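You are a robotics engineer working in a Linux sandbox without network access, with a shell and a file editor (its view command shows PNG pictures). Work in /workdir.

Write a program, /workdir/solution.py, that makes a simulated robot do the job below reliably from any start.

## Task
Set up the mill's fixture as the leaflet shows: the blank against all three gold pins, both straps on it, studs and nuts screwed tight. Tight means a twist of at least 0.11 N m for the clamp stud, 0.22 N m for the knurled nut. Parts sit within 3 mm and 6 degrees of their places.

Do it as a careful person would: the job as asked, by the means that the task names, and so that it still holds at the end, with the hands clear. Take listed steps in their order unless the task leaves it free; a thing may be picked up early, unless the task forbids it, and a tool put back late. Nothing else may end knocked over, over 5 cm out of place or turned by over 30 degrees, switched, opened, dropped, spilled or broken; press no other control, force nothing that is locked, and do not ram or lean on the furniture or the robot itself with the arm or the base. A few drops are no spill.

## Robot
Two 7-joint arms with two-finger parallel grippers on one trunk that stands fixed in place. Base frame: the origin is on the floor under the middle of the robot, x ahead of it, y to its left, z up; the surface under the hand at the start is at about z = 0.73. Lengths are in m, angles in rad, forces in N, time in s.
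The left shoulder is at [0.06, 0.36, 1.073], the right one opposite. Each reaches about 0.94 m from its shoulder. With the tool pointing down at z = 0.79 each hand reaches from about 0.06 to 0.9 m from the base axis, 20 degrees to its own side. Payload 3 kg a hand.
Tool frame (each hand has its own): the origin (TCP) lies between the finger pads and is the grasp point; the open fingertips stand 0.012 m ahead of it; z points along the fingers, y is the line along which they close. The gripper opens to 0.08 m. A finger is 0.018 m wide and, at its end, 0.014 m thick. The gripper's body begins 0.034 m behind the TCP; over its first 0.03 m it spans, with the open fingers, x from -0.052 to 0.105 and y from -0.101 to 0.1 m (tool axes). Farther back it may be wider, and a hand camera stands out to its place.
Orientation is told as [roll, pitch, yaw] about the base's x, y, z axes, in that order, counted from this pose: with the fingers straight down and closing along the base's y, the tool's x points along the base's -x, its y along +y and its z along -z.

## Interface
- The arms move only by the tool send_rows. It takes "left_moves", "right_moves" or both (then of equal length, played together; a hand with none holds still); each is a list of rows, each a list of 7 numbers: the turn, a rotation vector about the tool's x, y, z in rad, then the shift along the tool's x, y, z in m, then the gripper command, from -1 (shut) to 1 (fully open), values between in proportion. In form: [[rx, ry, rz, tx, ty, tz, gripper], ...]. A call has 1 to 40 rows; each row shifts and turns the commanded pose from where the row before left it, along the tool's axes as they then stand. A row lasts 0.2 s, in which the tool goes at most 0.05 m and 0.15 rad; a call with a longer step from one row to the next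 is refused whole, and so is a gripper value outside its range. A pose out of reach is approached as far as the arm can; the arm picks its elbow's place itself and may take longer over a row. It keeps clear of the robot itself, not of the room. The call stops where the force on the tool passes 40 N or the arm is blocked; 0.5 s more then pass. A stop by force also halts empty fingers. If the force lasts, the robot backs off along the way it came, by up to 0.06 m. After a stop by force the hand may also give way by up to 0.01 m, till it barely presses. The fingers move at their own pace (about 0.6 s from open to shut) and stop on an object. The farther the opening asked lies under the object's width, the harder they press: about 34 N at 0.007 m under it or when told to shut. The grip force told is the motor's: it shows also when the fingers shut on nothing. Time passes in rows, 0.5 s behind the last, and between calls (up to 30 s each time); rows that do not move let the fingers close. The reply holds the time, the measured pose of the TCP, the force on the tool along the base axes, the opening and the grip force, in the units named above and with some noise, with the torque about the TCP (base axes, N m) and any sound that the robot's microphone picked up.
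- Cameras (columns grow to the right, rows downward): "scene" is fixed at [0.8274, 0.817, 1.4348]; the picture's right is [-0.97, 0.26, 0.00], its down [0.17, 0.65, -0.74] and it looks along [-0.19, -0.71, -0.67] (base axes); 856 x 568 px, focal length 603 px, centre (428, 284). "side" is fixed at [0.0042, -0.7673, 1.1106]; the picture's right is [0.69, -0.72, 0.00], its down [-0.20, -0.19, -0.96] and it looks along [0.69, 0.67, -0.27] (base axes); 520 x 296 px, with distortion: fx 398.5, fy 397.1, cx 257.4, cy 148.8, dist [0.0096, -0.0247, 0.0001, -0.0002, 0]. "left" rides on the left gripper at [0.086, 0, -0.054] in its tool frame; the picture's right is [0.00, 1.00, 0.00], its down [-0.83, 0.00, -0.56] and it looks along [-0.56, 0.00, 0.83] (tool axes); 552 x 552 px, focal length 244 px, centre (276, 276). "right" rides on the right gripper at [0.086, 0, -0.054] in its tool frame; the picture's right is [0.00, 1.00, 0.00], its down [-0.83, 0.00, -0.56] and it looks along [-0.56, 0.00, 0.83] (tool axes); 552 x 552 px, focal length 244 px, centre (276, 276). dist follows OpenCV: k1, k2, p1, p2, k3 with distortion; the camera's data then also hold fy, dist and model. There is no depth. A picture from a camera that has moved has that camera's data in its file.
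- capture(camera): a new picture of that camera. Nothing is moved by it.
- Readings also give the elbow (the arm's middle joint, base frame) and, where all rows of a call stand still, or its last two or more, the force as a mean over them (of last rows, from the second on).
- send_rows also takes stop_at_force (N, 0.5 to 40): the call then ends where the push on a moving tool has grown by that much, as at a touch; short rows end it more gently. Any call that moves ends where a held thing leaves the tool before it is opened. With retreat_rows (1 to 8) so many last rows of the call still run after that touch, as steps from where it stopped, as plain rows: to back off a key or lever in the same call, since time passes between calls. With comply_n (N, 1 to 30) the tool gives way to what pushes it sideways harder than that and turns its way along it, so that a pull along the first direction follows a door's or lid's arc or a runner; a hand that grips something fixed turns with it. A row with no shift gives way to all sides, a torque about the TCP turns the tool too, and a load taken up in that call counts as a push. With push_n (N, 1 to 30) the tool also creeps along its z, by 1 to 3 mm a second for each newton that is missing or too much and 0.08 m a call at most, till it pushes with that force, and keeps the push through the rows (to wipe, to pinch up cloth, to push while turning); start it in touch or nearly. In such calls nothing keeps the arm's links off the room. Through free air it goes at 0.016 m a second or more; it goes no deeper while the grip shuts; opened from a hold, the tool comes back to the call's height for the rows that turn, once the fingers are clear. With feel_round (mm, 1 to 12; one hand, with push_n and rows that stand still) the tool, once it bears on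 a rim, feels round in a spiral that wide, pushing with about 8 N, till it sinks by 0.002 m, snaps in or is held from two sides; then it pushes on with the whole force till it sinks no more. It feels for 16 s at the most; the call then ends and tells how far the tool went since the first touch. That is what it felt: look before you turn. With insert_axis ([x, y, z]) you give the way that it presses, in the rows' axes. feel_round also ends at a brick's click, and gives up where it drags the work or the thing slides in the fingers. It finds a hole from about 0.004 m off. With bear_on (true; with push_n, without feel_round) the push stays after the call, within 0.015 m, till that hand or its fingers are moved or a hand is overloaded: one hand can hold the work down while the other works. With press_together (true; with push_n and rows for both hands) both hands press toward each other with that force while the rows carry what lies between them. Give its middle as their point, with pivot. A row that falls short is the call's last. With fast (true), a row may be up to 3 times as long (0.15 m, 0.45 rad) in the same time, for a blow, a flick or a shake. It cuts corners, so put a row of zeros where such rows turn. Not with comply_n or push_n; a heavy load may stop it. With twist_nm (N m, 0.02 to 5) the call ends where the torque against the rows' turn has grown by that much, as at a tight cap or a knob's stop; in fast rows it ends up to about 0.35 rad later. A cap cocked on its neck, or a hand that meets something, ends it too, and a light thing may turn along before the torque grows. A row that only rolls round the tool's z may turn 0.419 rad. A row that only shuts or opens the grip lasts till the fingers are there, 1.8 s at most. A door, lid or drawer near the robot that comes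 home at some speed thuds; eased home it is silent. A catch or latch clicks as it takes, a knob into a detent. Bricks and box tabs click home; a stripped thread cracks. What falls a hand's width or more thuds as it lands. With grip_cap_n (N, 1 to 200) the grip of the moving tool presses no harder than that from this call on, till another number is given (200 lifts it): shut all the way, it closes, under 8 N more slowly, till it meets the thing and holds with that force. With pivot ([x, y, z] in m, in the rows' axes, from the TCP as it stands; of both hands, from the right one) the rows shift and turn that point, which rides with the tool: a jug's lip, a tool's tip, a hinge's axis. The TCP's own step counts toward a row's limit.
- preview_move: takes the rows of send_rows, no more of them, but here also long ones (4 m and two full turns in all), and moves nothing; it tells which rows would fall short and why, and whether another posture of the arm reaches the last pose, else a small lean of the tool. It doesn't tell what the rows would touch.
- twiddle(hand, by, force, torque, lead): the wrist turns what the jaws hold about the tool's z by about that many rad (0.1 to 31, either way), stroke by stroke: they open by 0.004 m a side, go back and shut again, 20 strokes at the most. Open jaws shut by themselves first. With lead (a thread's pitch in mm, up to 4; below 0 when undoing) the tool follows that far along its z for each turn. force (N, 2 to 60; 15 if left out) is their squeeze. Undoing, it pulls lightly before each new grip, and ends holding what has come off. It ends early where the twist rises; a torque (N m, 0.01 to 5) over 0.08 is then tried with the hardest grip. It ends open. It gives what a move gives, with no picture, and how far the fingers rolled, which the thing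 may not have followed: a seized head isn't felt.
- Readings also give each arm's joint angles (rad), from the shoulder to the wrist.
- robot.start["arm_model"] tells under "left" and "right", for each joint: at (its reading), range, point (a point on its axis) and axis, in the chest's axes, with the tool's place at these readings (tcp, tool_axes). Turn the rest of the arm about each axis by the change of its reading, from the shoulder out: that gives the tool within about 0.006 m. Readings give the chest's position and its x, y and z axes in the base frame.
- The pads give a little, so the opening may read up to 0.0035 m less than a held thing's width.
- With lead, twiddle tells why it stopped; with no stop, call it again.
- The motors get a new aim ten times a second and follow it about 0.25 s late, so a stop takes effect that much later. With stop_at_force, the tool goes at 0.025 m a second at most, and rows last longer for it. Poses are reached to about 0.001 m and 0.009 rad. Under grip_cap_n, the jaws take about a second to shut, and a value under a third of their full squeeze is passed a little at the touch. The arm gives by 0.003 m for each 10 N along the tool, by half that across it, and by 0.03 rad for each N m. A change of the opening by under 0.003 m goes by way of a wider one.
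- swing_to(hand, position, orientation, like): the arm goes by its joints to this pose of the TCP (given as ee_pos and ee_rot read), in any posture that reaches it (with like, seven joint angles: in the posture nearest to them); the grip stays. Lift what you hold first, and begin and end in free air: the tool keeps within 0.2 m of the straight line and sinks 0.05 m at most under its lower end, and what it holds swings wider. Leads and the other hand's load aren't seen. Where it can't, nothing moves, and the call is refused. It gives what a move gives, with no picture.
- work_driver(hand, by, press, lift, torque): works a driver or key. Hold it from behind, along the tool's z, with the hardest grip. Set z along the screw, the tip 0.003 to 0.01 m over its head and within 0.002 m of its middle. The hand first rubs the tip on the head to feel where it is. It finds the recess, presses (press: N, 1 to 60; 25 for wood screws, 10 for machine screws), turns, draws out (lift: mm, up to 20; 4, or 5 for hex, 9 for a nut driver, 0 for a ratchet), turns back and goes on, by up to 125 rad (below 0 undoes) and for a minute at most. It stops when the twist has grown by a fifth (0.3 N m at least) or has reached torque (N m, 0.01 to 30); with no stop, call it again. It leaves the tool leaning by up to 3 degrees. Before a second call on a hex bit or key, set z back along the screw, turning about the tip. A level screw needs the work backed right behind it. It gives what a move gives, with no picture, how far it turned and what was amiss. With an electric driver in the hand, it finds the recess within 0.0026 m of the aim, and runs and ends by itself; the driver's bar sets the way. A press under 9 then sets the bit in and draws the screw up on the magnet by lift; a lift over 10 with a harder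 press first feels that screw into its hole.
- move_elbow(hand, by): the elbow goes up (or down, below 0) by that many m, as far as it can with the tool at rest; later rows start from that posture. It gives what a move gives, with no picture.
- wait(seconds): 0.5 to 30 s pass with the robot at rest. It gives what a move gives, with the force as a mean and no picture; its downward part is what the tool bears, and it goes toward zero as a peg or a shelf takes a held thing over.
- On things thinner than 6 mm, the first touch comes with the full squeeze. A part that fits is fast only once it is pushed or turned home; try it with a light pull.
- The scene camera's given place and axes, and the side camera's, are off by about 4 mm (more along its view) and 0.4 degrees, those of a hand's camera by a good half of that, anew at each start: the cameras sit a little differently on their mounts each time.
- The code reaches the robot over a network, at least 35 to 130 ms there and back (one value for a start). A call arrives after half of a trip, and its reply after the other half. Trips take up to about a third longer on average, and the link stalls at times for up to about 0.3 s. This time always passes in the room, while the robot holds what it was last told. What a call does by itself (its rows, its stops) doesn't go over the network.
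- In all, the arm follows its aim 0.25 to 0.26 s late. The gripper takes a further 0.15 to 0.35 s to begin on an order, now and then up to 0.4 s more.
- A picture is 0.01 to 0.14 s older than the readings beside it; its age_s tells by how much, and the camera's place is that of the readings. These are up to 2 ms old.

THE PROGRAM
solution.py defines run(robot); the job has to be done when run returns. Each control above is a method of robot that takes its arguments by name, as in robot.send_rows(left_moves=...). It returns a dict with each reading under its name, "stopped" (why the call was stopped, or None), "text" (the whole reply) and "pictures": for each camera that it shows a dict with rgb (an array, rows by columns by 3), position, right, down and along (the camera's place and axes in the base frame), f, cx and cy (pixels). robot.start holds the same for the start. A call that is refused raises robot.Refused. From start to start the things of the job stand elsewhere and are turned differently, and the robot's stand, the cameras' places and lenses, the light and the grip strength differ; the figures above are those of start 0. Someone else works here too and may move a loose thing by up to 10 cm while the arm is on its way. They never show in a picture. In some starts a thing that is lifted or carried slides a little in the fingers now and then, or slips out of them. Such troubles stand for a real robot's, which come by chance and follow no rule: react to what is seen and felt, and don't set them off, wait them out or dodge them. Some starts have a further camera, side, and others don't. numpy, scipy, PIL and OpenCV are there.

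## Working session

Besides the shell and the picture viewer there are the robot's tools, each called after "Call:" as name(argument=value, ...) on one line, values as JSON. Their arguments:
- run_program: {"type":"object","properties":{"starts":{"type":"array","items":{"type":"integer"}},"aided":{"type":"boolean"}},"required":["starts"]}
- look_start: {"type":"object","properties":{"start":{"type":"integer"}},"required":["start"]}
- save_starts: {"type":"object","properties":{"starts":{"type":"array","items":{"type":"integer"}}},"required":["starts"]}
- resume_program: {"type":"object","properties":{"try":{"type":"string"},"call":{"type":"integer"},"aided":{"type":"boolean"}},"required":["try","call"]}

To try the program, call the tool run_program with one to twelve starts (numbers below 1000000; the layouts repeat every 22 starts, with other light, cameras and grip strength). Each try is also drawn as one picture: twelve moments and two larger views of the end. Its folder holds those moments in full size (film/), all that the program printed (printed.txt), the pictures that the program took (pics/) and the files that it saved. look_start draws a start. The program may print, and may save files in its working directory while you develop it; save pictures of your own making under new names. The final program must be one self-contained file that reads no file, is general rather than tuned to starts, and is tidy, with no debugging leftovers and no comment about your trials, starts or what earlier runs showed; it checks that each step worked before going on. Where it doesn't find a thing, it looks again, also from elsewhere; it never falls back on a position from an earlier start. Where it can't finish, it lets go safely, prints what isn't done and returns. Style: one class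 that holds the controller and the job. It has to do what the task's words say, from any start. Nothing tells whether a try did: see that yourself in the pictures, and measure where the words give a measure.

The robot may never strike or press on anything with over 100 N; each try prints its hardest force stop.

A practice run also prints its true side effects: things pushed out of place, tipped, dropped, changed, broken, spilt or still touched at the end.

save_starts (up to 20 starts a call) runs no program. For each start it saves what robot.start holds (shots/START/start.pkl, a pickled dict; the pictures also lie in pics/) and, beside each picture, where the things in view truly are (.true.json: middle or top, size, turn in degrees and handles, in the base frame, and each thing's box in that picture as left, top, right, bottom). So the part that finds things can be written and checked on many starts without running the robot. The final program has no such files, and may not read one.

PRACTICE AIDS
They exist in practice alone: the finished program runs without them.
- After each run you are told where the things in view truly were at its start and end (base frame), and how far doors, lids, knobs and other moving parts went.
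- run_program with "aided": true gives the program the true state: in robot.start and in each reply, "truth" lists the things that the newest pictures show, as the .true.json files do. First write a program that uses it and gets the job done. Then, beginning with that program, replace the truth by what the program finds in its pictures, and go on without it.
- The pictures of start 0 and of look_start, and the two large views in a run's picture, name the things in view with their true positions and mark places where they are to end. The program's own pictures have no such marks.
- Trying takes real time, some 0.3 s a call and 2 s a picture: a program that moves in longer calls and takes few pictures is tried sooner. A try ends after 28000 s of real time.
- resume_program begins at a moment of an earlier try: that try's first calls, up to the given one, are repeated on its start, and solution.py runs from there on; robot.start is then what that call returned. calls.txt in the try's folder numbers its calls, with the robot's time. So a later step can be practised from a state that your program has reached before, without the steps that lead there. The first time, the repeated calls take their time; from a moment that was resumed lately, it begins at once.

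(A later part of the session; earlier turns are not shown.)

```bash
cd /workdir; ls; ls runs | tail -8; ls runs/016_start9 | head -30; wc -l src/*; cat src/a_head.py
```

```text
dev
pics
runs
shots
solution.py
src
start0
tmp
011_start9
012_start9
013_start9
014_start9
015_start9
016_start1
016_start18
016_start9
0051_cp.z
0053_hover_stud.pkl
0053_hover_stud.png
0059_held_stud.pkl
0059_held_stud.png
0093_cp.z
0093_placed_stud.pkl
0093_placed_stud.png
0095_hover_stud.pkl
0095_hover_stud.png
0101_held_stud.pkl
0101_held_stud.png
0135_cp.z
0135_placed_stud.pkl
0135_placed_stud.png
0137_hover_button.pkl
0137_hover_button.png
0143_held_button.pkl
0143_held_button.png
0149_cp.z
0149_placed_button.pkl
0149_placed_button.png
0151_hover_button.pkl
0151_hover_button.png
0157_held_button.pkl
0157_held_button.png
0163_cp.z
0163_placed_button.pkl
0163_placed_button.png
0166_hover_button.pkl
   81 src/a2_kinds.py
   96 src/a_head.py
   53 src/b2_grasp.py
  163 src/b_hand.py
   98 src/c_cal.py
  318 src/d_see.py
  151 src/e_plan.py
  149 src/f_arm.py
  195 src/g_act.py
   81 src/h_job.py
 1385 total
"""Sets up the milling fixture as its leaflet shows.

The hand cameras are calibrated on the fixture's holes, and the parts are found by fitting their
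outlines to several pictures. Each part is then carried to its place, by way of a free spot on the
table where one grip cannot do it, and every step is checked by touch and by sight.
Lengths are in metres; the tables of shapes are in millimetres.
"""
import functools
import itertools
from types import SimpleNamespace as Record

import cv2
import numpy as np
from scipy.spatial.transform import Rotation
import sys; sys.path.insert(0, "/workdir/dev"); from dbg import *  #D

MM = 0.001
QUARTER = np.pi / 2
UP = np.array([0.0, 0.0, 1.0])
DOWN_POSE = np.diag([-1.0, 1.0, -1.0])
HANDS = ("left", "right")
SIDE = {"left": 1, "right": -1}
WOOD, GREY, BLACK, GOLD, BLUE, RED = 1, 2, 4, 8, 16, 32


def turn(x=0.0, y=0.0, z=0.0):
    """The matrix of a rotation vector."""
    return cv2.Rodrigues(np.array([x, y, z], float))[0]


def rotvec(matrix):
    return Rotation.from_matrix(matrix).as_rotvec()


def frame(place=(0.0, 0.0, 0.0), axes=np.eye(3)):
    pose = np.eye(4)
    pose[:3, :3], pose[:3, 3] = axes, place
    return pose


def carry(pose, points):
    """Points of a frame, told in its parent's axes."""
    return points @ pose[:3, :3].T + pose[:3, 3]


def shifted(pose, shift):
    return frame(pose[:3, 3] + shift, pose[:3, :3])


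def unit(vectors):
    return vectors / (np.linalg.norm(vectors, axis=-1, keepdims=True) + 1e-12)


def circle(radius, z, x=0.0, y=0.0, corners=24):
    angle = np.linspace(0, 2 * np.pi, corners, endpoint=False)
    return np.c_[x + radius * np.cos(angle), y + radius * np.sin(angle), np.full(corners, z)] * MM


def oblong(x0, x1, y0, y1, z):
    return np.array([[x0, y0, z], [x1, y0, z], [x1, y1, z], [x0, y1, z]]) * MM


def piece(colour, *layers):
    """A convex body through level outlines, from the lowest to the highest."""
    return Record(colour=colour, points=np.vstack(layers), foot=layers[0], top=layers[-1])


def rod(colour, radius, z0, z1, x=0.0, y=0.0):
    return piece(colour, circle(radius, z0, x, y), circle(radius, z1, x, y))


def spigot(colour, radius, length, x=0.0):
    return piece(colour, circle(0.7 * radius, 0, x), circle(radius, 2.5, x), circle(radius, length, x))


def box(colour, x0, x1, y0, y1, z0, z1):
    return piece(colour, oblong(x0, x1, y0, y1, z0), oblong(x0, x1, y0, y1, z1))


def globe(colour, radius, z):
    return piece(colour, *(circle(radius * np.cos(a), z + radius * np.sin(a))
                           for a in np.linspace(-1.5, 1.5, 11)))


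# The fixture's frame: x ahead, y to the left, the origin on the plate under the blank's middle.
PINS = [(33.6, 30), (33.6, -30), (16.3, 68.5)]
BUTTONS = [(0, -47.8), (14, 47.8), (-14, 47.8)]
STUDS = [(0, 93), (0, -93)]
POSTS = [(0, 127), (0, -127)]
BALL = (-52, 75)
BLOCK = (-52, -72)
PLATE_MARKS = ([(*p, 9.5) for p in PINS] + [(*p, 6.4) for p in BUTTONS + POSTS + [BALL]]
               + [(*p, 5.3) for p in STUDS] + [(-52, -60, 4.4), (-52, -84, 4.4)]
               + [(x, y, 5.0) for x in (60, -58) for y in (18, -18)])
PLATE_HEIGHT, TABLE_GUESS = 0.060, 0.73
CAMERA_MOUNT = frame((0.086, 0, -0.0545), np.array([[0, -0.826, -0.563], [1, 0, 0], [0, -0.563, 0.826]]))
```

```bash
cd /workdir; cat src/a2_kinds.py src/b_hand.py src/b2_grasp.py
```

```text
FIXTURE = [box(GREY, -96, 96, -96, 96, -60, -39), box(GREY, -108, -96, -26, -10, -60, -42),
           box(GREY, -75, 75, -150, 150, -24, 0)]
PLATE = Record(pieces=[], holes=[circle(r, 0, x, y) for x, y, r in PLATE_MARKS], middle=np.zeros(3))

UPRIGHT, INVERTED, LYING = turn(), turn(x=np.pi), turn(y=np.pi / 2)
SIDEWAYS = [turn(x=np.pi / 2), turn(x=-np.pi / 2)]
PEG_RESTS = [UPRIGHT, LYING, INVERTED]
SLOT = np.vstack([circle(6, 14, 7)[np.r_[18:24, 0:7]], circle(6, 14, -7)[6:19]])


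def face(width, z0, z1, half=0, stations=(0, -5, 5), pose=np.eye(4), least=6, risk=0.0):
    """Where the fingers can close along y on a part: the patch they meet, and the least of it that holds."""
    return Record(width=width, z0=z0, z1=z1, half=half, stations=stations, pose=pose, least=least, risk=risk)


def kind(colour, pieces, rests, count, faces=(), folds=0, holes=()):
    """A sort of part, with its origin under its middle.

    rests: the ways it can lie; folds: its symmetry about z (0 for a round part).
    """
    points = np.vstack([body.points for body in pieces])
    return Record(colour=colour, pieces=pieces, rests=rests, count=count, faces=faces, folds=folds,
                  holes=holes, points=points, middle=(points.max(0) + points.min(0)) / 2)


KINDS = {
    "wide tray": kind(GREY, [box(GREY, -82, 82, -102, 102, 0, 20)], [UPRIGHT], 1, folds=2),
    "narrow tray": kind(GREY, [box(GREY, -34.5, 34.5, -122.5, 122.5, 0, 12),
                               *(rod(0, radius, z, z + 7, 1.5, y) for y in (93.5, 47.5)
                                 for radius, z in ((8, 12), (4, 19)))], [UPRIGHT], 1, folds=2),
    "blank": kind(GREY, [box(GREY, -60, 60, -25, 25, 0, 28)], [UPRIGHT, SIDEWAYS[0]], 1,
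                  [face(50, 0, 28, 60, (0, -9, 9, -22, 22, -38, 38), least=8)], folds=2),
    "strap": kind(BLACK, [piece(BLACK, oblong(-50, 50, -15, 15, 0), oblong(-50, 50, -15, 15, 6.5),
                                oblong(-28, 50, -15, 15, 14))], [UPRIGHT, INVERTED, *SIDEWAYS], 2,
                  [face(30, 0, 14, 48, (0, -16, 16, -32, 32))], folds=1, holes=[SLOT]),
    "block": kind(RED, [spigot(0, 4, 10, -12), spigot(0, 4, 10, 12), box(RED, -21, 21, -11, 11, 10, 28),
                        box(GREY, -9, 9, -9, 9, 28, 32)], [UPRIGHT, SIDEWAYS[0], LYING, INVERTED], 1,
                  [face(22, 10, 28, 21, (0, -12, 12)), face(42, 10, 28, 11, pose=frame(axes=turn(z=QUARTER)))],
                  folds=2),
    "nut": kind(GOLD, [rod(GOLD, 10, 0, 7), rod(GOLD, 17, 7, 21)], [*PEG_RESTS, turn(y=0.6), turn(y=1.15)], 2,
                [face(34, 7, 21, stations=[0])], holes=[circle(5.8, 21)]),
    "post": kind(BLUE, [spigot(BLUE, 6, 12), rod(BLUE, 10, 12, 54)], PEG_RESTS, 2, [face(20, 12, 54)]),
    "pin": kind(GOLD, [spigot(GOLD, 6, 12), rod(GOLD, 8, 12, 44)], PEG_RESTS, 3, [face(16, 12, 43)]),
    "button": kind(BLACK, [spigot(BLACK, 6, 12), rod(BLACK, 9, 12, 26)], PEG_RESTS, 3, [face(18, 12, 26)]),
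    "stud": kind(GREY, [spigot(0, 5, 10), rod(GREY, 10, 10, 45),
                        piece(GREY, circle(5, 45), circle(5, 82.5), circle(3.5, 84))], [UPRIGHT, LYING], 2,
                 [face(10, 55, 82, stations=[0]), face(20, 10, 45, stations=[0], risk=0.3)]),
    "ball": kind(GREY, [spigot(0, 6, 12), rod(GREY, 9, 12, 24), rod(0, 3.5, 24, 35), globe(GREY, 8, 42)],
                 [UPRIGHT, LYING], 1, [face(18, 12, 24), face(16, 38, 46, stations=[0], least=8, risk=1.0)]),
    "washer": kind(GREY, [rod(GREY, 13, 0, 5)], [UPRIGHT], 2, [face(26, 0, 5, stations=[0], least=3)],
                   holes=[circle(6, 5)]),
}
PEGS = ("button", "pin", "post", "ball", "block")
SCREWS = {"stud": Record(clutch=16, torque=0.16), "nut": Record(clutch=10, torque=0.32)}
LEAD, STROKE = 1.5 * MM, 5.7

# The leaflet's steps: the part, its place on the fixture, its yaw, and how deep it goes in or on.
STEPS = ([("stud", (*p, -10), 0, 10) for p in STUDS] + [("button", (*p, -12), 0, 12) for p in BUTTONS]
         + [("pin", (*p, -12), 0, 12) for p in PINS] + [("post", (*p, -12), 0, 12) for p in POSTS]
         + [("block", (*BLOCK, -10), QUARTER, 10), ("ball", (*BALL, -12), 0, 12),
            ("blank", (-2, -2, 14), QUARTER, 18)]
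         + [("strap", (*p, 42), QUARTER * np.sign(p[1]), 32) for p in STUDS]
         + [("washer", (*p, 56), 0, 18) for p in STUDS] + [("nut", (*p, 61), 0, 13) for p in STUDS])

CELL = 2.5 * MM
AREA = (0.32, 1.04, -0.70, 0.74)
GRID = (288, 576)
LIKELY, CLEAR, SURE = 0.28, 0.45, 0.55

# Clearances round the hand, as (beside, above, the cost of falling short of them).
MARGINS = [(1.25 * MM, 0.8 * MM, np.inf), (2.5 * MM, 1.5 * MM, 1.0), (5 * MM, 3 * MM, 0.3), (10 * MM, 5 * MM, 0.1)]
TILTS = np.radians([side * angle for angle in (0, 10, 20, 30, 38, 45, 52, 60, 90, 128, 142, 180)
                    for side in (1, -1)])
SPINS = 36
MID_ROLL, ROLL_SPAN = -0.785, 2.6
TAKING_GAP, LEAVING_GAP = 4, 2.5
LIMITS = {"stud": dict(tilt=0), "nut": dict(tilt=0), "blank": dict(offset=10), "washer": dict(drop=8 * MM),
          **{name: dict(push=14) for name in PEGS}}
DETOUR = 1.2
HOVER = 0.055
BOWL = np.vstack([circle(65 * np.sin(a), -65 * np.cos(a), corners=12) for a in (0.3, 0.7, 1.1, 1.5)])


def hand_boxes(width):
    """The gripper as boxes (x0, x1, y0, y1, z0, z1 in the tool's frame) at an opening in mm."""
    finger = [(-9, 9, 0, 14, -9, 12), (-10, 10, 7, 20, -18, -9), (-11, 11, 10, 26, -34, -18)]
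    boxes = [(x0, x1, *sorted((side * (width / 2 + y0), side * (width / 2 + y1))), z0, z1)
             for x0, x1, y0, y1, z0, z1 in finger for side in (1, -1)]
    return boxes + [(-19, 19, -102, 102, -48, -34), (-25, 25, -104, 104, -66, -48),
                    (-32, 32, -104, 104, -100, -66), (-53, -30, -17, 17, -89, -46),
                    (72, 95, -16, 16, -88, -48), (95, 109, -16, 16, -88, -56), (30, 75, -6, 6, -92, -68),
                    (-60, 60, -60, 60, -150, -108), (-48, 48, -48, 48, -215, -150)]


def project(view, points):
    """Pixel positions (column, row) of points, and their depths."""
    local = (points - view.place) @ view.axes
    depth = np.maximum(local[..., 2], 0.01)
    return local[..., :2] * (view.f / depth)[..., None] + view.centre, depth


def on_level(view, pixels, z):
    """Where the rays through pixels meet the level z."""
    rays = np.c_[(pixels - view.centre) / view.f, np.ones(len(pixels))] @ view.axes.T
    return view.place + rays * ((z - view.place[2]) / np.minimum(rays[:, 2], -0.05))[:, None]


def sample(image, pixels, smooth=False, outside=0):
    """An image's values at pixel positions, given as rows x columns x 2."""
    return cv2.remap(image, pixels.astype(np.float32), None,
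                     cv2.INTER_LINEAR if smooth else cv2.INTER_NEAREST,
                     borderMode=cv2.BORDER_CONSTANT, borderValue=outside)


def paint(image, pixels, value):
    """Fills the convex hull of pixel positions."""
    hull = cv2.convexHull(np.round(np.clip(pixels, -4000, 4000) * 8).astype(np.int32))
    cv2.fillConvexPoly(image, hull, value, shift=3)


def disc(radius):
    return cv2.getStructuringElement(cv2.MORPH_ELLIPSE, (2 * round(radius) + 1,) * 2)


def slopes(view, points, normals):
    """How many pixels each point moves along its normal in the picture for a metre in the room."""
    pixels, depth = project(view, points)
    along = ((pixels - view.centre) * normals).sum(1) / view.f
    return (np.c_[normals, -along] * (view.f / depth)[:, None]) @ view.axes.T


def robust_step(jacobian, gaps, weights, stiffness, pull, scale):
    """A Gauss-Newton step that discounts outliers; stiffness and pull tell what is known before."""
    step = np.zeros(jacobian.shape[1])
    for width in (4 * scale, 2 * scale, scale, scale):
        w = weights / (1 + ((gaps - jacobian @ step) / width) ** 2)
        step = np.linalg.solve(jacobian.T @ (jacobian * w[:, None]) + stiffness,
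                               jacobian.T @ (w * gaps) + stiffness @ pull)
    return step


def find_edges(view, points, normals, reach, colours=None):
    """How far along its normal each outline point's edge lies in the picture, and how sure that is."""
    steps = np.arange(-reach - 2, reach + 2.01, 0.5)
    lines = project(view, points)[0][:, None] + normals[:, None] * steps[:, None]
    values = sample(view.rgb, lines, True).astype(np.float32)
    change = np.linalg.norm(values[:, 2:] - values[:, :-2], axis=2)
    change /= np.sqrt(values[:, 1:-1].mean(2) + 10)
    middle = change[:, 3:-3]
    merit = np.sqrt(middle) * (middle >= change[:, 2:-4]) * (middle >= change[:, 4:-2])
    merit *= np.exp(-0.5 * (steps[4:-4] / reach) ** 2)
    if colours is not None:
        own = ((sample(view.labels, lines) & colours[:, None]) > 0).astype(np.float32)
        merit *= 1 + (own[:, :-8] + own[:, 1:-7] - own[:, 7:-1] - own[:, 8:]).clip(-0.5, 2)
    rows, best = np.arange(len(points)), merit.argmax(1)
    before, peak, after = (change[rows, best + k] for k in (2, 3, 4))
    offset = 0.25 * (after - before) / np.maximum(2 * peak - before - after, 1e-3)
    return steps[best + 4] + offset.clip(-0.5, 0.5), (merit[rows, best] > 0) * peak ** 2 / (peak ** 2 + 1)


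def edge_field(rgb):
    """At each pixel the direction of the edge, as a doubled angle, weighted by how clear it is."""
    image = np.sqrt(cv2.GaussianBlur(rgb.astype(np.float32), (0, 0), 0.7) + 10)
    dx, dy = cv2.Sobel(image, -1, 1, 0), cv2.Sobel(image, -1, 0, 1)
    xx, yy, xy = (np.einsum("ijk,ijk->ij", a, b) for a, b in ((dx, dx), (dy, dy), (dx, dy)))
    field = np.dstack([xx - yy, 2 * xy]) / (xx + yy + 5)[..., None]
    return np.round(cv2.GaussianBlur(field, (0, 0), 0.7) * 127).astype(np.int8)


def trace(view, loop, spacing):
    """Evenly spaced points on a convex loop, their pixels, and their outward normals in the picture."""
    loop = np.vstack([loop, loop[:1]])
    pixels = project(view, loop)[0]
    sides = pixels[1:] - pixels[:-1]
    lengths = np.hypot(*sides.T) + 1e-6
    ends = np.cumsum(lengths)
    count = int(min(max(ends[-1] / spacing, 8), 90))
    at = (np.arange(count) + 0.5) * (ends[-1] / count)
    side = np.searchsorted(ends, at)
    back = ((ends[side] - at) / lengths[side])[:, None]
    normals = sides[:, ::-1] / lengths[:, None] * [1, -1]
    normals *= np.sign((normals * pixels[1:] * lengths[:, None]).sum())
    return Record(points=loop[side + 1] + (loop[side] - loop[side + 1]) * back,
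                  pixels=pixels[side + 1] - sides[side] * back, normals=normals[side],
                  fence=normals, limits=(normals * pixels[1:]).sum(1))


def outline(view, shape, pose, spacing=3):
    """The edges that a part shows to a camera: points, normals, colours within and weights."""
    eye = (view.place - pose[:3, 3]) @ pose[:3, :3]
    hulls = []
    for body in shape.pieces:
        points = carry(pose, body.points)
        order = cv2.convexHull(project(view, points)[0].astype(np.float32), returnPoints=False)
        hulls.append(trace(view, points[order[:, 0]], spacing))
    loops = [(trace(view, carry(pose, hole), spacing), None, 0, 0.8) for hole in shape.holes
             if eye[2] > hole[0, 2]]
    for body, hull in zip(shape.pieces, hulls):
        loops.append((hull, body, body.colour, 1.0 if body.colour else 0.5))
        above = eye[2] > body.top[0, 2]
        if len(body.points) < 100 and (above or eye[2] < body.foot[0, 2]):
            loops.append((trace(view, carry(pose, body.top if above else body.foot), spacing), body, 0, 0.4))
    rows = []
    for loop, body, colour, weight in loops:
        row = np.empty((len(loop.points), 7))
        row[:, :3], row[:, 3:5], row[:, 5], row[:, 6] = loop.points, loop.normals, colour, weight
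        for other, around in zip(shape.pieces, hulls):
            if body is not None and other is not body:
                within = (loop.pixels @ around.fence.T - around.limits).max(1) < 0.7
                in_front = (eye[2] > other.foot[0, 2] if other.foot[0, 2] > body.foot[0, 2]
                            else eye[2] < other.top[0, 2])
                row[within, 6] *= 0 if in_front else 0.5
        rows.append(row[row[:, 6] > 0])
    rows = np.vstack(rows)
    return rows[:, :3], rows[:, 3:5], rows[:, 5].astype(np.uint8), rows[:, 6]


def colour_spots(shape, axes):
    """Points on the upper side of a part turned by axes, which show its colour from all around."""
    spots = []
    for body in shape.pieces:
        if body.colour == shape.colour:
            points = body.points @ axes.T
            middle = (points.max(0) + points.min(0)) / 2
            upper = points[points[:, 2] > middle[2] + 0.4 * (points[:, 2].max() - middle[2])]
            upper = middle + (upper[::-(-len(upper) // 7)] - middle) * [0.7, 0.7, 0.9]
            spots += [upper, middle + (upper - middle) * [0.75, 0.75, 1]]
    return np.vstack(spots)


def settled(shape, pose):
    """The pose with a small lean taken out, or None if the part leans clearly."""
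    axes = pose[:3, :3]
    if shape.folds:
        nearest = axes[:, np.abs(axes[2]).argmax()]
        lean, limit = np.cross(nearest * np.sign(nearest[2]), UP), 0.055
    elif abs(axes[2, 2]) > 0.7:
        lean, limit = np.cross(axes[:, 2] * np.sign(axes[2, 2]), UP), 0.13
    else:
        lean, limit = np.cross(axes[:, 2], unit(axes[:, 2] * [1, 1, 0])), 0.13
    if np.linalg.norm(lean) > limit:
        return None
    axes = turn(*lean) @ axes
    return frame(carry(pose, shape.middle) - axes @ shape.middle, axes)


@functools.cache
def hand_points(width):
    """Points on the gripper's skin at an opening in mm; all but the fingers are taken a little larger."""
    boxes = np.array(hand_boxes(width), float).reshape(-1, 3, 2)
    boxes[6:] += [-2, 2]
    points = []
    for index, bounds in enumerate(boxes):
        spacing = 7 if index < 6 else 11 if bounds[2, 1] > -60 else 20
        ticks = [np.linspace(low, high, int(np.ceil((high - low) / spacing)) + 1) for low, high in bounds]
        grid = np.stack(np.meshgrid(*ticks), -1).reshape(-1, 1, 3)
        buried = ((grid > boxes[..., 0]) & (grid < boxes[..., 1])).all(2).any(1)
        points.append(grid[~buried & (grid[:, 0, 2] > bounds[2, 0] - (index < 6)), 0])
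    return np.vstack(points) * MM


@functools.cache
def grasps_of(name):
    """The ways to hold a sort of part: tool poses in its frame, each with its width and its risk."""
    shape, grasps = KINDS[name], {}
    low, high = shape.points.min(0) - MM, shape.points.max(0) + MM
    for face in shape.faces:
        span = face.z1 - face.z0
        patch = np.mgrid[-face.half:face.half + 0.1, 0:1, face.z0 + 0.5:face.z1].reshape(3, -1).T * MM
        body = hand_points(face.width)[hand_points(face.width)[:, 2] < -31 * MM]
        heights = np.linspace(face.z0 + min(7, span / 2), face.z1 - min(4, span / 2), 2 + span // 14)
        for tilt, x, z, depth, flip in itertools.product(TILTS, face.stations, heights, (0, 4, 7, 10.5),
                                                         (0, np.pi) if shape.folds == 1 else (0,)):
            axes = turn(y=tilt) @ DOWN_POSE @ turn(z=flip)
            tcp = np.array([x, 0, z]) * MM - axes[:, 2] * depth * MM
            on_pad = (patch - tcp) @ axes / MM
            contact = ((np.abs(on_pad[:, 0]) < 8.5) & (np.abs(on_pad[:, 2] - 1.5) < 9.7)).sum()
            contact /= 17 if face.half else 1
            pose = face.pose @ frame(tcp, axes)
            points = carry(pose, body)
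            if contact >= face.least and not ((points > low) & (points < high)).all(1).any():
                risk = (face.risk + 1.2 * min(abs(tilt), 1) + 1.5 * max(1 - contact / min(14, span), 0) ** 2
                        + abs(x) / (face.half or 15) + 0.01 * abs(on_pad[:, 2].mean()))
                grasps[face.width, tilt, flip, *np.round(tcp / (2 * MM))] = Record(
                    pose=pose, width=face.width, risk=risk, tilt=abs(tilt), offset=abs(x))
    return list(grasps.values())


def spun(pose, count):
    """A pose turned about its own z in so many equal steps."""
    return np.array([pose @ frame(axes=turn(z=2 * np.pi * step / count)) for step in range(count)])


def station(poses, **traits):
    """A place where a hand takes or leaves a part, with all the poses that are alike there."""
    usual = dict(final=False, tilt=np.inf, offset=np.inf, risk=0, depth=0, push=4, drop=0, gap=TAKING_GAP, shift=np.zeros(3))
    return Record(poses=poses, **usual | traits)
```

```bash
cd /workdir; cat src/c_cal.py src/d_see.py
```

```text
class FixtureJob:
    def __init__(self, robot):
        self.robot, self.state = robot, robot.start
        self.shoulder = {hand: np.add(robot.start["arm_model"][hand]["point"][0], robot.start["chest position"])
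                         for hand in HANDS}
        self.aim = {hand: self.tool(hand) for hand in HANDS}
        self.doubt = {hand: np.ones(2) for hand in HANDS}
        self.opening = dict.fromkeys(HANDS, 80)
        self.mount = {hand: np.eye(4) for hand in HANDS}
        self.plate, self.gains = {}, {}
        self.table, self.fixture, self.active = TABLE_GUESS, None, None
        self.bench, self.covered, self.clutter = None, None, np.zeros(GRID, np.float32)
        self.parts = [Record(name=name, shape=shape, pose=None, score=0, goal=None, inspected=False)
                      for name, shape in KINDS.items() for _ in range(shape.count)]

    # Cameras

    def make_view(self, hand, picture, width):
        view = Record(hand=hand, rgb=np.ascontiguousarray(picture["rgb"]), f=picture["f"], width=width,
                      centre=np.array([picture["cx"], picture["cy"]]) - 0.5,
                      told=frame(picture["position"],
                                 np.c_[picture["right"], picture["down"], picture["along"]]))
        self.aim_view(view)
        self.mask_hand(view)
        return view

    def aim_view(self, view):
        pose = view.told @ self.mount[view.hand]
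        view.place, view.axes = pose[:3, 3], pose[:3, :3]

    def mask_hand(self, view):
        """Marks the pixels that show the gripper itself."""
        tool = view.told @ np.linalg.inv(CAMERA_MOUNT)
        view.cover = np.zeros(view.rgb.shape[:2], np.uint8)
        for bounds in hand_boxes(view.width / MM)[:8]:
            paint(view.cover, project(view, carry(tool, box(0, *bounds).points))[0], 255)
        view.cover = cv2.dilate(view.cover, np.ones((7, 7), np.uint8))

    @staticmethod
    def gold_rings(view, level):
        """The pixels of the three gold rings, in the order of PINS, or None."""
        rgb = cv2.GaussianBlur(view.rgb, (0, 0), 0.6).astype(np.float32) + 10
        yellow = np.clip(128 + 100 * np.log(rgb[..., 1] / rgb[..., 2]), 0, 255).astype(np.uint8)
        stands_out = (yellow.astype(int) - cv2.medianBlur(yellow, 41) > 18) & (view.cover == 0)
        rings = []
        for contour in cv2.findContours(stands_out.astype(np.uint8), cv2.RETR_EXTERNAL,
                                        cv2.CHAIN_APPROX_NONE)[0]:
            if 20 < len(contour) < 200:
                rim = on_level(view, contour[:, 0].astype(float), level)
                middle = (rim.max(0) + rim.min(0)) / 2
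                radii = np.linalg.norm(rim - middle, axis=1)
                if 7.5 * MM < radii.mean() < 11.5 * MM and radii.std() < 1.2 * MM:
                    rings.append(middle)
        model = np.array(PINS) @ [MM, MM * 1j]
        model -= model.mean()
        for trio in itertools.permutations(rings[:12], 3):
            seen = np.array(trio) @ [1, 1j, 0]
            seen -= seen.mean()
            likeness = np.vdot(model, seen) / np.vdot(model, model)
            if abs(abs(likeness) - 1) < 0.12 and np.abs(model * likeness - seen).max() < 2.5 * MM:
                return np.array(trio), np.angle(likeness)
        return None

    def calibrate(self, hand, views):
        """Fits the camera's mount and the plate's pose to the plate's marks; tells the misfit."""
        found = [(view, rings) for view in views if (rings := self.gold_rings(view, self.table + PLATE_HEIGHT))]
        if len(found) < 3:
            return np.inf
        pins = np.c_[PINS, np.zeros(3)] * MM
        axes = turn(z=found[-1][1][1])
        plate = frame(found[-1][1][0].mean(0) - axes @ pins.mean(0), axes)
        seen_rings = [(view, project(view, rings[0])[0]) for view, rings in found]
        stiffness = np.diag(np.repeat([0.1, 0.1, 0.005, 0.008], 3) ** -2.0)
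        for reach in (0, 0, 0, 2.5, 2, 1.5, 1.5):
            rows = []
            for view, pixels in seen_rings if reach == 0 else [(view, None) for view in views]:
                if reach == 0:
                    points, normals = carry(plate, pins).repeat(2, 0), np.tile(np.eye(2), (3, 1))
                    gaps, weights = (pixels - project(view, points[::2])[0]).ravel(), np.full(6, 4.0)
                else:
                    points, normals, _, _ = outline(view, PLATE, plate, 2)
                    at, depth = project(view, points)
                    gaps, weights = find_edges(view, points, normals, reach)
                    weights *= (sample(view.cover, at[None], outside=255)[0] == 0) * (depth < 0.3)
                slope = slopes(view, points, normals)
                rows.append(np.c_[slope, np.cross(points - plate[:3, 3], slope), -slope @ view.axes,
                                  -np.cross(points - view.place, slope) @ view.axes, gaps, weights])
            rows, mount = np.vstack(rows), self.mount[hand]
            pull = np.r_[np.zeros(6), -mount[:3, 3], -rotvec(mount[:3, :3])]
            step = robust_step(rows[:, :12], rows[:, 12], rows[:, 13], stiffness, pull, 0.5 if reach else 3)
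            plate = frame(plate[:3, 3] + step[:3], turn(*step[3:6]) @ plate[:3, :3])
            self.mount[hand] = mount @ frame(step[6:9], turn(*step[9:]))
            for view in views:
                self.aim_view(view)
        self.plate[hand] = frame(plate[:3, 3], turn(z=rotvec(plate[:3, :3])[2]))
        return np.median(np.abs(rows[rows[:, 13] > 0.5, 12]))

    def balance(self, hand, views):
        """Learns the camera's colour cast from the plate and its exposure from the wood."""
        spots = carry(self.plate[hand], np.mgrid[-65:66:10, -140:141:10, 0:1].reshape(3, -1).T * MM)
        greys = []
        for view in views:
            pixels = project(view, spots)[0][None]
            greys.append(sample(view.rgb, pixels)[sample(view.cover, pixels, outside=255) == 0])
        greys = np.vstack(greys) + 1.0
        greys = greys[greys.max(1) < 245]
        cast = np.median(greys / greys[:, 1:2], axis=0)
        rgb = np.vstack([view.rgb[::6, ::6][view.cover[::6, ::6] == 0] for view in views]) / cast + 3
        yellow = np.log(rgb[:, 1] / rgb[:, 2])
        self.gains[hand] = 140 / np.median(rgb[(yellow > 0.3) & (yellow < 0.42), 1]) / cast

    def label(self, view):
        """Sorts the pixels by colour, and notes the height of what is known to hide the table."""
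        rgb = cv2.GaussianBlur(view.rgb.astype(np.float32), (0, 0), 0.7)
        r, g, b = cv2.split(rgb * self.gains[view.hand].astype(np.float32) + 3)
        red, yellow = np.log(r / g), np.log(g / b)
        plain = (np.abs(red) < 0.14) & (yellow > -0.12) & (yellow < 0.22)
        glare = view.rgb[..., 1] > 235
        tests = {WOOD: (yellow > 0.27) & (yellow < 0.5) & (red < 0.32) & (g > 40),
                 GREY: (plain & (g > 58)) | glare,
                 BLACK: (plain & (g < 115)) | ((g < 50) & (red < 0.45) & (red > -0.1)),
                 GOLD: ((yellow > 0.52) & (red < 0.55) & (g > 48)) | (glare & (yellow > 0.03)),
                 BLUE: red + yellow < -0.2,
                 RED: red - 0.3 * yellow > 0.45}
        view.labels = sum(test * np.uint8(colour) for colour, test in tests.items())
        view.field = edge_field(view.rgb)
        for body in FIXTURE:
            self.hide(view, self.plate[view.hand], body)

    def hide(self, view, pose, body):
        for face in (carry(pose, body.foot), carry(pose, body.top)):
            pixels, depth = project(view, face)
            if depth.min() > 0.02:
                layer = np.zeros_like(view.cover)
                paint(layer, pixels, int(max(face[:, 2].min() - self.table, 0) / MM))
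                np.maximum(view.cover, layer, out=view.cover)

    def in_sight(self, view, points, pixels):
        return sample(view.cover, pixels, outside=255) <= np.clip((points[..., 2] - self.table) / MM + 3, 3, 250)

    def best_views(self, views, pose, shape, count):
        """The nearest views that show the part."""
        spots = pose[:3, 3] + colour_spots(shape, pose[:3, :3])
        ranked = []
        for view in views:
            pixels, depth = project(view, spots[None])
            share = self.in_sight(view, spots[None], pixels).mean()
            if share > 0.4 and depth.min() > 0.04:
                ranked.append((np.linalg.norm(spots[0] - view.place) / share, len(ranked), view))
        return [view for _, _, view in sorted(ranked)[:count]]

    def edge_match(self, views, shape, pose, shifts=np.zeros((1, 3))):
        """How well the part's outline lies on edges in the pictures, for each shift of its pose."""
        total = seen = 0
        for view in views:
            points, normals, _, weights = outline(view, shape, pose, 3 if len(shifts) == 1 else 5)
            points = points + shifts[:, None]
            pixels = project(view, points)[0]
            weights = weights * self.in_sight(view, points, pixels) / weights.sum()
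            doubled = np.c_[normals[:, 0] ** 2 - normals[:, 1] ** 2, 2 * normals.prod(1)] / 127
            total = total + (np.einsum("ijk,jk->ij", sample(view.field, pixels), doubled) * weights).sum(1)
            seen = seen + weights.sum(1)
        return total / np.maximum(seen, 0.3)

    def match(self, views, shape, pose):
        """How well a part in this pose explains the pictures, from 0 to about 0.8."""
        spots = (pose[:3, 3] + colour_spots(shape, pose[:3, :3]))[None]
        hits = seen = 0
        for view in views:
            pixels = project(view, spots)[0]
            shown = self.in_sight(view, spots, pixels)
            hits += (shown & (sample(view.labels, pixels) & shape.colour > 0)).sum()
            seen += shown.sum()
        return self.edge_match(views, shape, pose)[0] * min(1.25 * hits / seen, 1) if seen else 0.0

    def fit(self, views, shape, pose, spread, reaches=(5, 3, 2, 1.5), axes=UPRIGHT):
        """Moves a pose onto the edges; spread tells how far it may be off, along and about the axes."""
        basis = np.kron(np.eye(2), axes)
        stiffness, pull = basis @ np.diag(np.asarray(spread, float) ** -2) @ basis.T, np.zeros(6)
        for reach in reaches:
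            middle, rows = carry(pose, shape.middle), []
            for view in views:
                points, normals, colours, weights = outline(view, shape, pose)
                gaps, sure = find_edges(view, points, normals, reach, colours)
                weights = weights * sure * self.in_sight(view, points[None], project(view, points[None])[0])[0]
                slope = slopes(view, points, normals)
                rows.append(np.c_[slope, np.cross(points - middle, slope), gaps, weights * 8 / len(points)])
            rows = np.vstack(rows)
            step = robust_step(rows[:, :6], rows[:, 6], rows[:, 7], stiffness, pull, max(0.8, reach / 4))
            turned = turn(*step[3:]) @ pose[:3, :3]
            pose, pull = frame(middle + step[:3] - turned @ shape.middle, turned), pull - step
        return pose

    def fit_resting(self, views, shape, pose, levels):
        """Fits a part that lies level or leans on something; tells the match and the pose."""
        free = self.fit(views, shape, pose, (0.01, 0.01, 0.006, 0.4, 0.4, 0.4), (5, 3, 2))
        free = self.fit(views, shape, free, (0.01, 0.01, 0.006, 0.4, 0.4, 0.4), (2, 1.5))
        level = settled(shape, free)
        clear_lean = level is None
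        level = self.fit(views, shape, pose if clear_lean else level, (0.01, 0.01, 0.003, 1e-4, 1e-4, 0.4),
                         (5, 3, 2) if clear_lean else (1.5,))
        fits = [(self.match(views, shape, level), level)]
        if clear_lean:
            fits.append((self.match(views, shape, free) - 0.02, free))
        score, pose = max(fits, key=lambda fit: fit[0])
        points = carry(pose, shape.points)
        foot = points[points[:, 2] < points[:, 2].min() + MM].mean(0)
        gaps = [z - points[:, 2].min() for z, cells in levels if sample(cells, self.cells(foot, AREA)[None, None])[0, 0]]
        gap = min(gaps, key=abs, default=np.inf)
        if abs(gap) < 4 * MM:
            pose = self.fit(views, shape, shifted(pose, gap * UP), (0.003, 0.003, 1e-5, 1e-4, 1e-4, 0.1), (2,))
        return score, pose

    def level_image(self, view, image, z, area, outside=0):
        """A picture as it falls on the level z, over an area's cells (rows along x)."""
        corner = np.array([area[0], area[2], z]) - view.place
        lens = np.array([[view.f, 0, view.centre[0]], [0, view.f, view.centre[1]], [0, 0, 1]])
        warp = lens @ view.axes.T @ np.c_[[0, CELL, 0], [CELL, 0, 0], corner]
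        size = (round((area[3] - area[2]) / CELL), round((area[1] - area[0]) / CELL))
        return cv2.warpPerspective(image, warp, size, flags=cv2.INTER_NEAREST | cv2.WARP_INVERSE_MAP,
                                   borderValue=outside)

    def colour_shares(self, views, z, area):
        """For each colour and cell, the percentage of near views that see the colour at height z."""
        x, y = np.arange(area[0], area[1] - CELL / 2, CELL), np.arange(area[2], area[3] - CELL / 2, CELL)
        seen = np.zeros((len(x), len(y)), np.uint8)
        hits = {colour: seen.copy() for colour in (WOOD, GREY, BLACK, GOLD, BLUE, RED)}
        for view in views:
            dx, dy = (x - view.place[0]).astype(np.float32)[:, None], (y - view.place[1]).astype(np.float32)
            shown = self.level_image(view, view.cover, z, area, 255) <= min((z - self.table) / MM + 3, 250)
            shown &= dx ** 2 + dy ** 2 < (1.45 * (view.place[2] - z)) ** 2
            shown &= (dx * np.float32(view.axes[0, 2]) + dy * np.float32(view.axes[1, 2])
                      > (view.place[2] - z) * view.axes[2, 2])
            labels = self.level_image(view, view.labels, z, area) * shown
            seen += shown
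            for colour, count in hits.items():
                count += (labels & colour) > 0
        return {colour: cv2.divide(count, seen, scale=100) for colour, count in hits.items()}, seen

    def cells(self, points, area):
        """The (column, row) of points in an area's grid."""
        return (points[..., 1::-1] - [area[2], area[0]]) / CELL

    def footprints(self, margin):
        """The cells under the fixture and the known parts, widened by a margin."""
        cells = np.zeros(GRID, np.uint8)
        for pose, body in self.bodies():
            paint(cells, self.cells(carry(pose, body.points), AREA), 1)
        return cv2.dilate(cells, disc(margin / CELL))

    def bodies(self, without=None):
        return [(self.fixture, body) for body in FIXTURE if self.fixture is not None] + [
            (part.pose, body) for part in self.parts if part.pose is not None and part is not without
            for body in part.shape.pieces]

    def map_table(self, views):
        """Notes the table's extent, and the cells on it that no picture shows as bare wood."""
        shares, seen = self.colour_shares(views, self.table, AREA)
        wood = cv2.morphologyEx((shares[WOOD] > 40).astype(np.uint8), cv2.MORPH_OPEN, disc(3))
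        _, patches, sizes, _ = cv2.connectedComponentsWithStats(wood)
        self.bench = np.zeros(GRID, np.uint8)
        paint(self.bench, np.argwhere(patches == 1 + sizes[1:, 4].argmax())[:, ::-1], 1)
        self.covered = (shares[WOOD] < 15).astype(np.uint8)

    def map_clutter(self, views):
        """Bounds the height of each large unknown thing by where wood can be seen behind it."""
        unknown = cv2.morphologyEx(self.covered & self.bench, cv2.MORPH_CLOSE, disc(2))
        unknown = cv2.morphologyEx(unknown & (1 - self.footprints(0.012)), cv2.MORPH_OPEN, disc(2))
        _, things, sizes, _ = cv2.connectedComponentsWithStats(unknown)
        unknown &= sizes[things, 4] * CELL ** 2 > 0.0012
        self.clutter = np.zeros(GRID, np.float32)
        for z in self.table + np.arange(0.02, 0.27, 0.02):
            self.clutter[unknown > 0] = z
            unknown &= cv2.morphologyEx((self.colour_shares(views, z, AREA)[0][WOOD] == 0).astype(np.uint8),
                                        cv2.MORPH_CLOSE, disc(3))
        grey = self.colour_shares(views, self.table, AREA)[0][GREY]
        for thing in np.flatnonzero(sizes[1:, 4] * CELL ** 2 > 0.01) + 1:
            if grey[things == thing].mean() > 60:
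                self.map_leaflet(things == thing)

    def map_leaflet(self, cells):
        """The leaflet is a card that leans back by 30 degrees from its lower edge."""
        columns = np.flatnonzero(cells.any(0))
        edge = np.c_[cells.argmax(0)[columns], columns].astype(np.float32)
        inner = edge[len(edge) // 4:-len(edge) // 4]
        along, start = cv2.fitLine(inner, cv2.DIST_L1, 0, 0.01, 0.01).reshape(2, 2)
        back = along[::-1] * [1, -1] * np.sign(along[1])
        ends = (edge[np.abs((edge - start) @ back) < 4] - start) @ along
        if len(ends) > len(edge) / 2:
            grid = np.indices(GRID).transpose(1, 2, 0) - start
            card = (grid @ back > -1) & (grid @ along > ends.min() - 3) & (grid @ along < ends.max() + 3)
            self.clutter[cells] = 0
            self.clutter[card] = self.table + np.minimum(0.02 + 1.8 * CELL * (grid @ back)[card], 0.28)

    def supports(self, name, rest, thorough):
        """The heights at which a part may rest, each with the cells where that holds."""
        table = self.bench.copy()
        if "tray" in name:
            return [(self.table, table)]
        bulky = cv2.morphologyEx((self.covered | 1 - self.bench) & (1 - self.footprints(0.01)),
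                                 cv2.MORPH_OPEN, disc(0.05 / CELL))
        table &= 1 - bulky
        levels = [(self.table, table)]
        tops = [("base", self.fixture, FIXTURE[0]), ("plate", self.fixture, FIXTURE[2])]
        tops += [(part.name, part.pose, part.shape.pieces[0]) for part in self.parts
                 if part.name in ("wide tray", "narrow tray", "blank", "strap") and part.pose is not None]
        for what, pose, body in tops:
            face, cells = carry(pose, body.top), np.zeros(GRID, np.uint8)
            paint(cells, self.cells(face, AREA), 1)
            if what != "plate":
                table &= 1 - cv2.erode(cells, disc(1))
            usual = "tray" in what and name not in ("blank", "strap") and (
                rest is UPRIGHT or KINDS[name].colour != GREY)
            steps = [0] if thorough or usual else []
            if what == "wide tray" and rest is UPRIGHT and name in ("stud", "pin", "button", "post", "ball"):
                steps.append(-10 if name == "stud" else -12)
            if what == "narrow tray" and name == "washer":
                steps.append(8)
            levels += [(face[0, 2] + step * MM, cells) for step in steps]
        return levels

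    def candidates(self, name, views, area, rest, shares, levels):
        """Rough poses of a part that lies in the given way, as (edge match, pose), best first."""
        shape, found, near = KINDS[name], [], {}
        (j0, i0), (j1, i1) = np.round(self.cells(np.reshape(area, (2, 2)).T, AREA)).astype(int)
        turned = shape.points @ rest.T
        if "tray" in name:
            yaws = [rotvec(self.fixture[:3, :3])[2]]
        elif not shape.folds and abs(rest[2, 2]) > 0.99:
            yaws = [0.0]
        else:
            span = np.pi if shape.folds == 2 and (abs(rest[2, 2]) > 0.5 or name == "blank") else 2 * np.pi
            yaws = np.arange(0, span, min(0.35, 0.011 / np.ptp(turned, axis=0)[:2].max()))
        for z, cells in levels:
            offset = -(rest @ shape.middle) * [1, 1, 0] + UP * (z - turned[:, 2].min())
            spots = offset + colour_spots(shape, rest)
            maps = [shares(round(spot[2] / 0.004))[shape.colour] for spot in spots]
            nearby = cv2.dilate(maps[0], np.ones((2 * int(np.hypot(*spots[0, :2]) / CELL) + 3,) * 2, np.uint8))
            rows, columns = np.nonzero(cells[i0:i1, j0:j1] & (nearby[48:-48, 48:-48] > 30))
            starts = (rows + 48) * nearby.shape[1] + columns + 48
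            for yaw in yaws:
                axes = turn(z=yaw)
                steps = np.round(spots @ axes.T / CELL).astype(int) @ [nearby.shape[1], 1, 0]
                share = np.mean([image.take(starts + step) for image, step in zip(maps, steps)], axis=0)
                i, j, share = rows[share > 60], columns[share > 60], share[share > 60]
                places = axes @ offset + np.c_[area[0] + i * CELL, area[2] + j * CELL, 0 * i]
                tiles = i // 24 * 1000 + j // 24
                for tile in np.unique(tiles):
                    group = np.flatnonzero(tiles == tile)
                    pose = frame(places[group].mean(0), axes @ rest)
                    if not near.get(tile):
                        near[tile] = self.best_views(views, pose, shape, 3)
                    if near[tile]:
                        scores = self.edge_match(near[tile], shape, pose, places[group] - pose[:3, 3])
                        scores *= np.minimum(share[group] / 80, 1)
                        for _ in range(2):
                            best = places[group[scores.argmax()]]
                            found.append((scores.max(), frame(best, axes @ rest)))
                            scores[np.linalg.norm(places[group] - best, axis=1) < 0.012] = 0
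        return sorted((hit for hit in found if hit[0] > 0.15), key=lambda hit: -hit[0])

    @staticmethod
    def overlap(shape, pose, other_shape, other_pose):
        """Whether either part's middle lies inside the other."""
        def inside(point, shape, pose):
            local = (point - pose[:3, 3]) @ pose[:3, :3]
            return (np.abs(local - shape.middle) < np.maximum(np.ptp(shape.points, axis=0) / 2, 0.01)).all()
        return (inside(carry(pose, shape.middle), other_shape, other_pose)
                or inside(carry(other_pose, other_shape.middle), shape, pose))

    def search(self, missing, views, area=AREA, thorough=False):
        """Looks for the missing parts in the pictures and notes the pose of each one found."""
        cache = {}

        def shares(step):
            if step not in cache:
                colours = self.colour_shares(views, step * 0.004, area)[0]
                cache[step] = {colour: np.pad(share, 48) for colour, share in colours.items() if colour != WOOD}
            return cache[step]

        def taken(shape, pose):
            return any(part.pose is not None and "tray" not in part.name
                       and self.overlap(shape, pose, part.shape, part.pose) for part in self.parts)

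        for name, shape in KINDS.items():
            wanted, hits = [part for part in missing if part.name == name], []
            if not wanted:
                continue
            for rest in shape.rests:
                tried, levels = [], self.supports(name, rest, thorough)
                for _, pose in self.candidates(name, views, area, rest, shares, levels):
                    again = [other for other in tried if self.overlap(shape, pose, shape, other)]
                    if len(again) >= 3 or taken(shape, pose):
                        continue
                    tried.append(pose)
                    near = self.best_views(views, pose, shape, 4)
                    if near:
                        hits.append(self.fit_resting(near, shape, pose, levels))
                    if len(tried) >= 3 * len(wanted) + 3:
                        break
                hits.sort(key=lambda hit: -hit[0])
                chosen = []
                for score, pose in hits:
                    if score > LIKELY and not taken(shape, pose) and not any(
                            self.overlap(shape, pose, shape, other) for _, other in chosen):
                        chosen.append((score, pose))
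                if len(chosen) >= len(wanted) and chosen[len(wanted) - 1][0] > SURE:
                    break
            log("search", name, [round(float(s), 2) for s, _ in chosen])  #D
            for part, (score, pose) in zip(wanted, chosen):
                part.pose, part.score = pose, score
                if "tray" in name:
                    for view in views:
                        self.hide(view, pose, shape.pieces[0])
```

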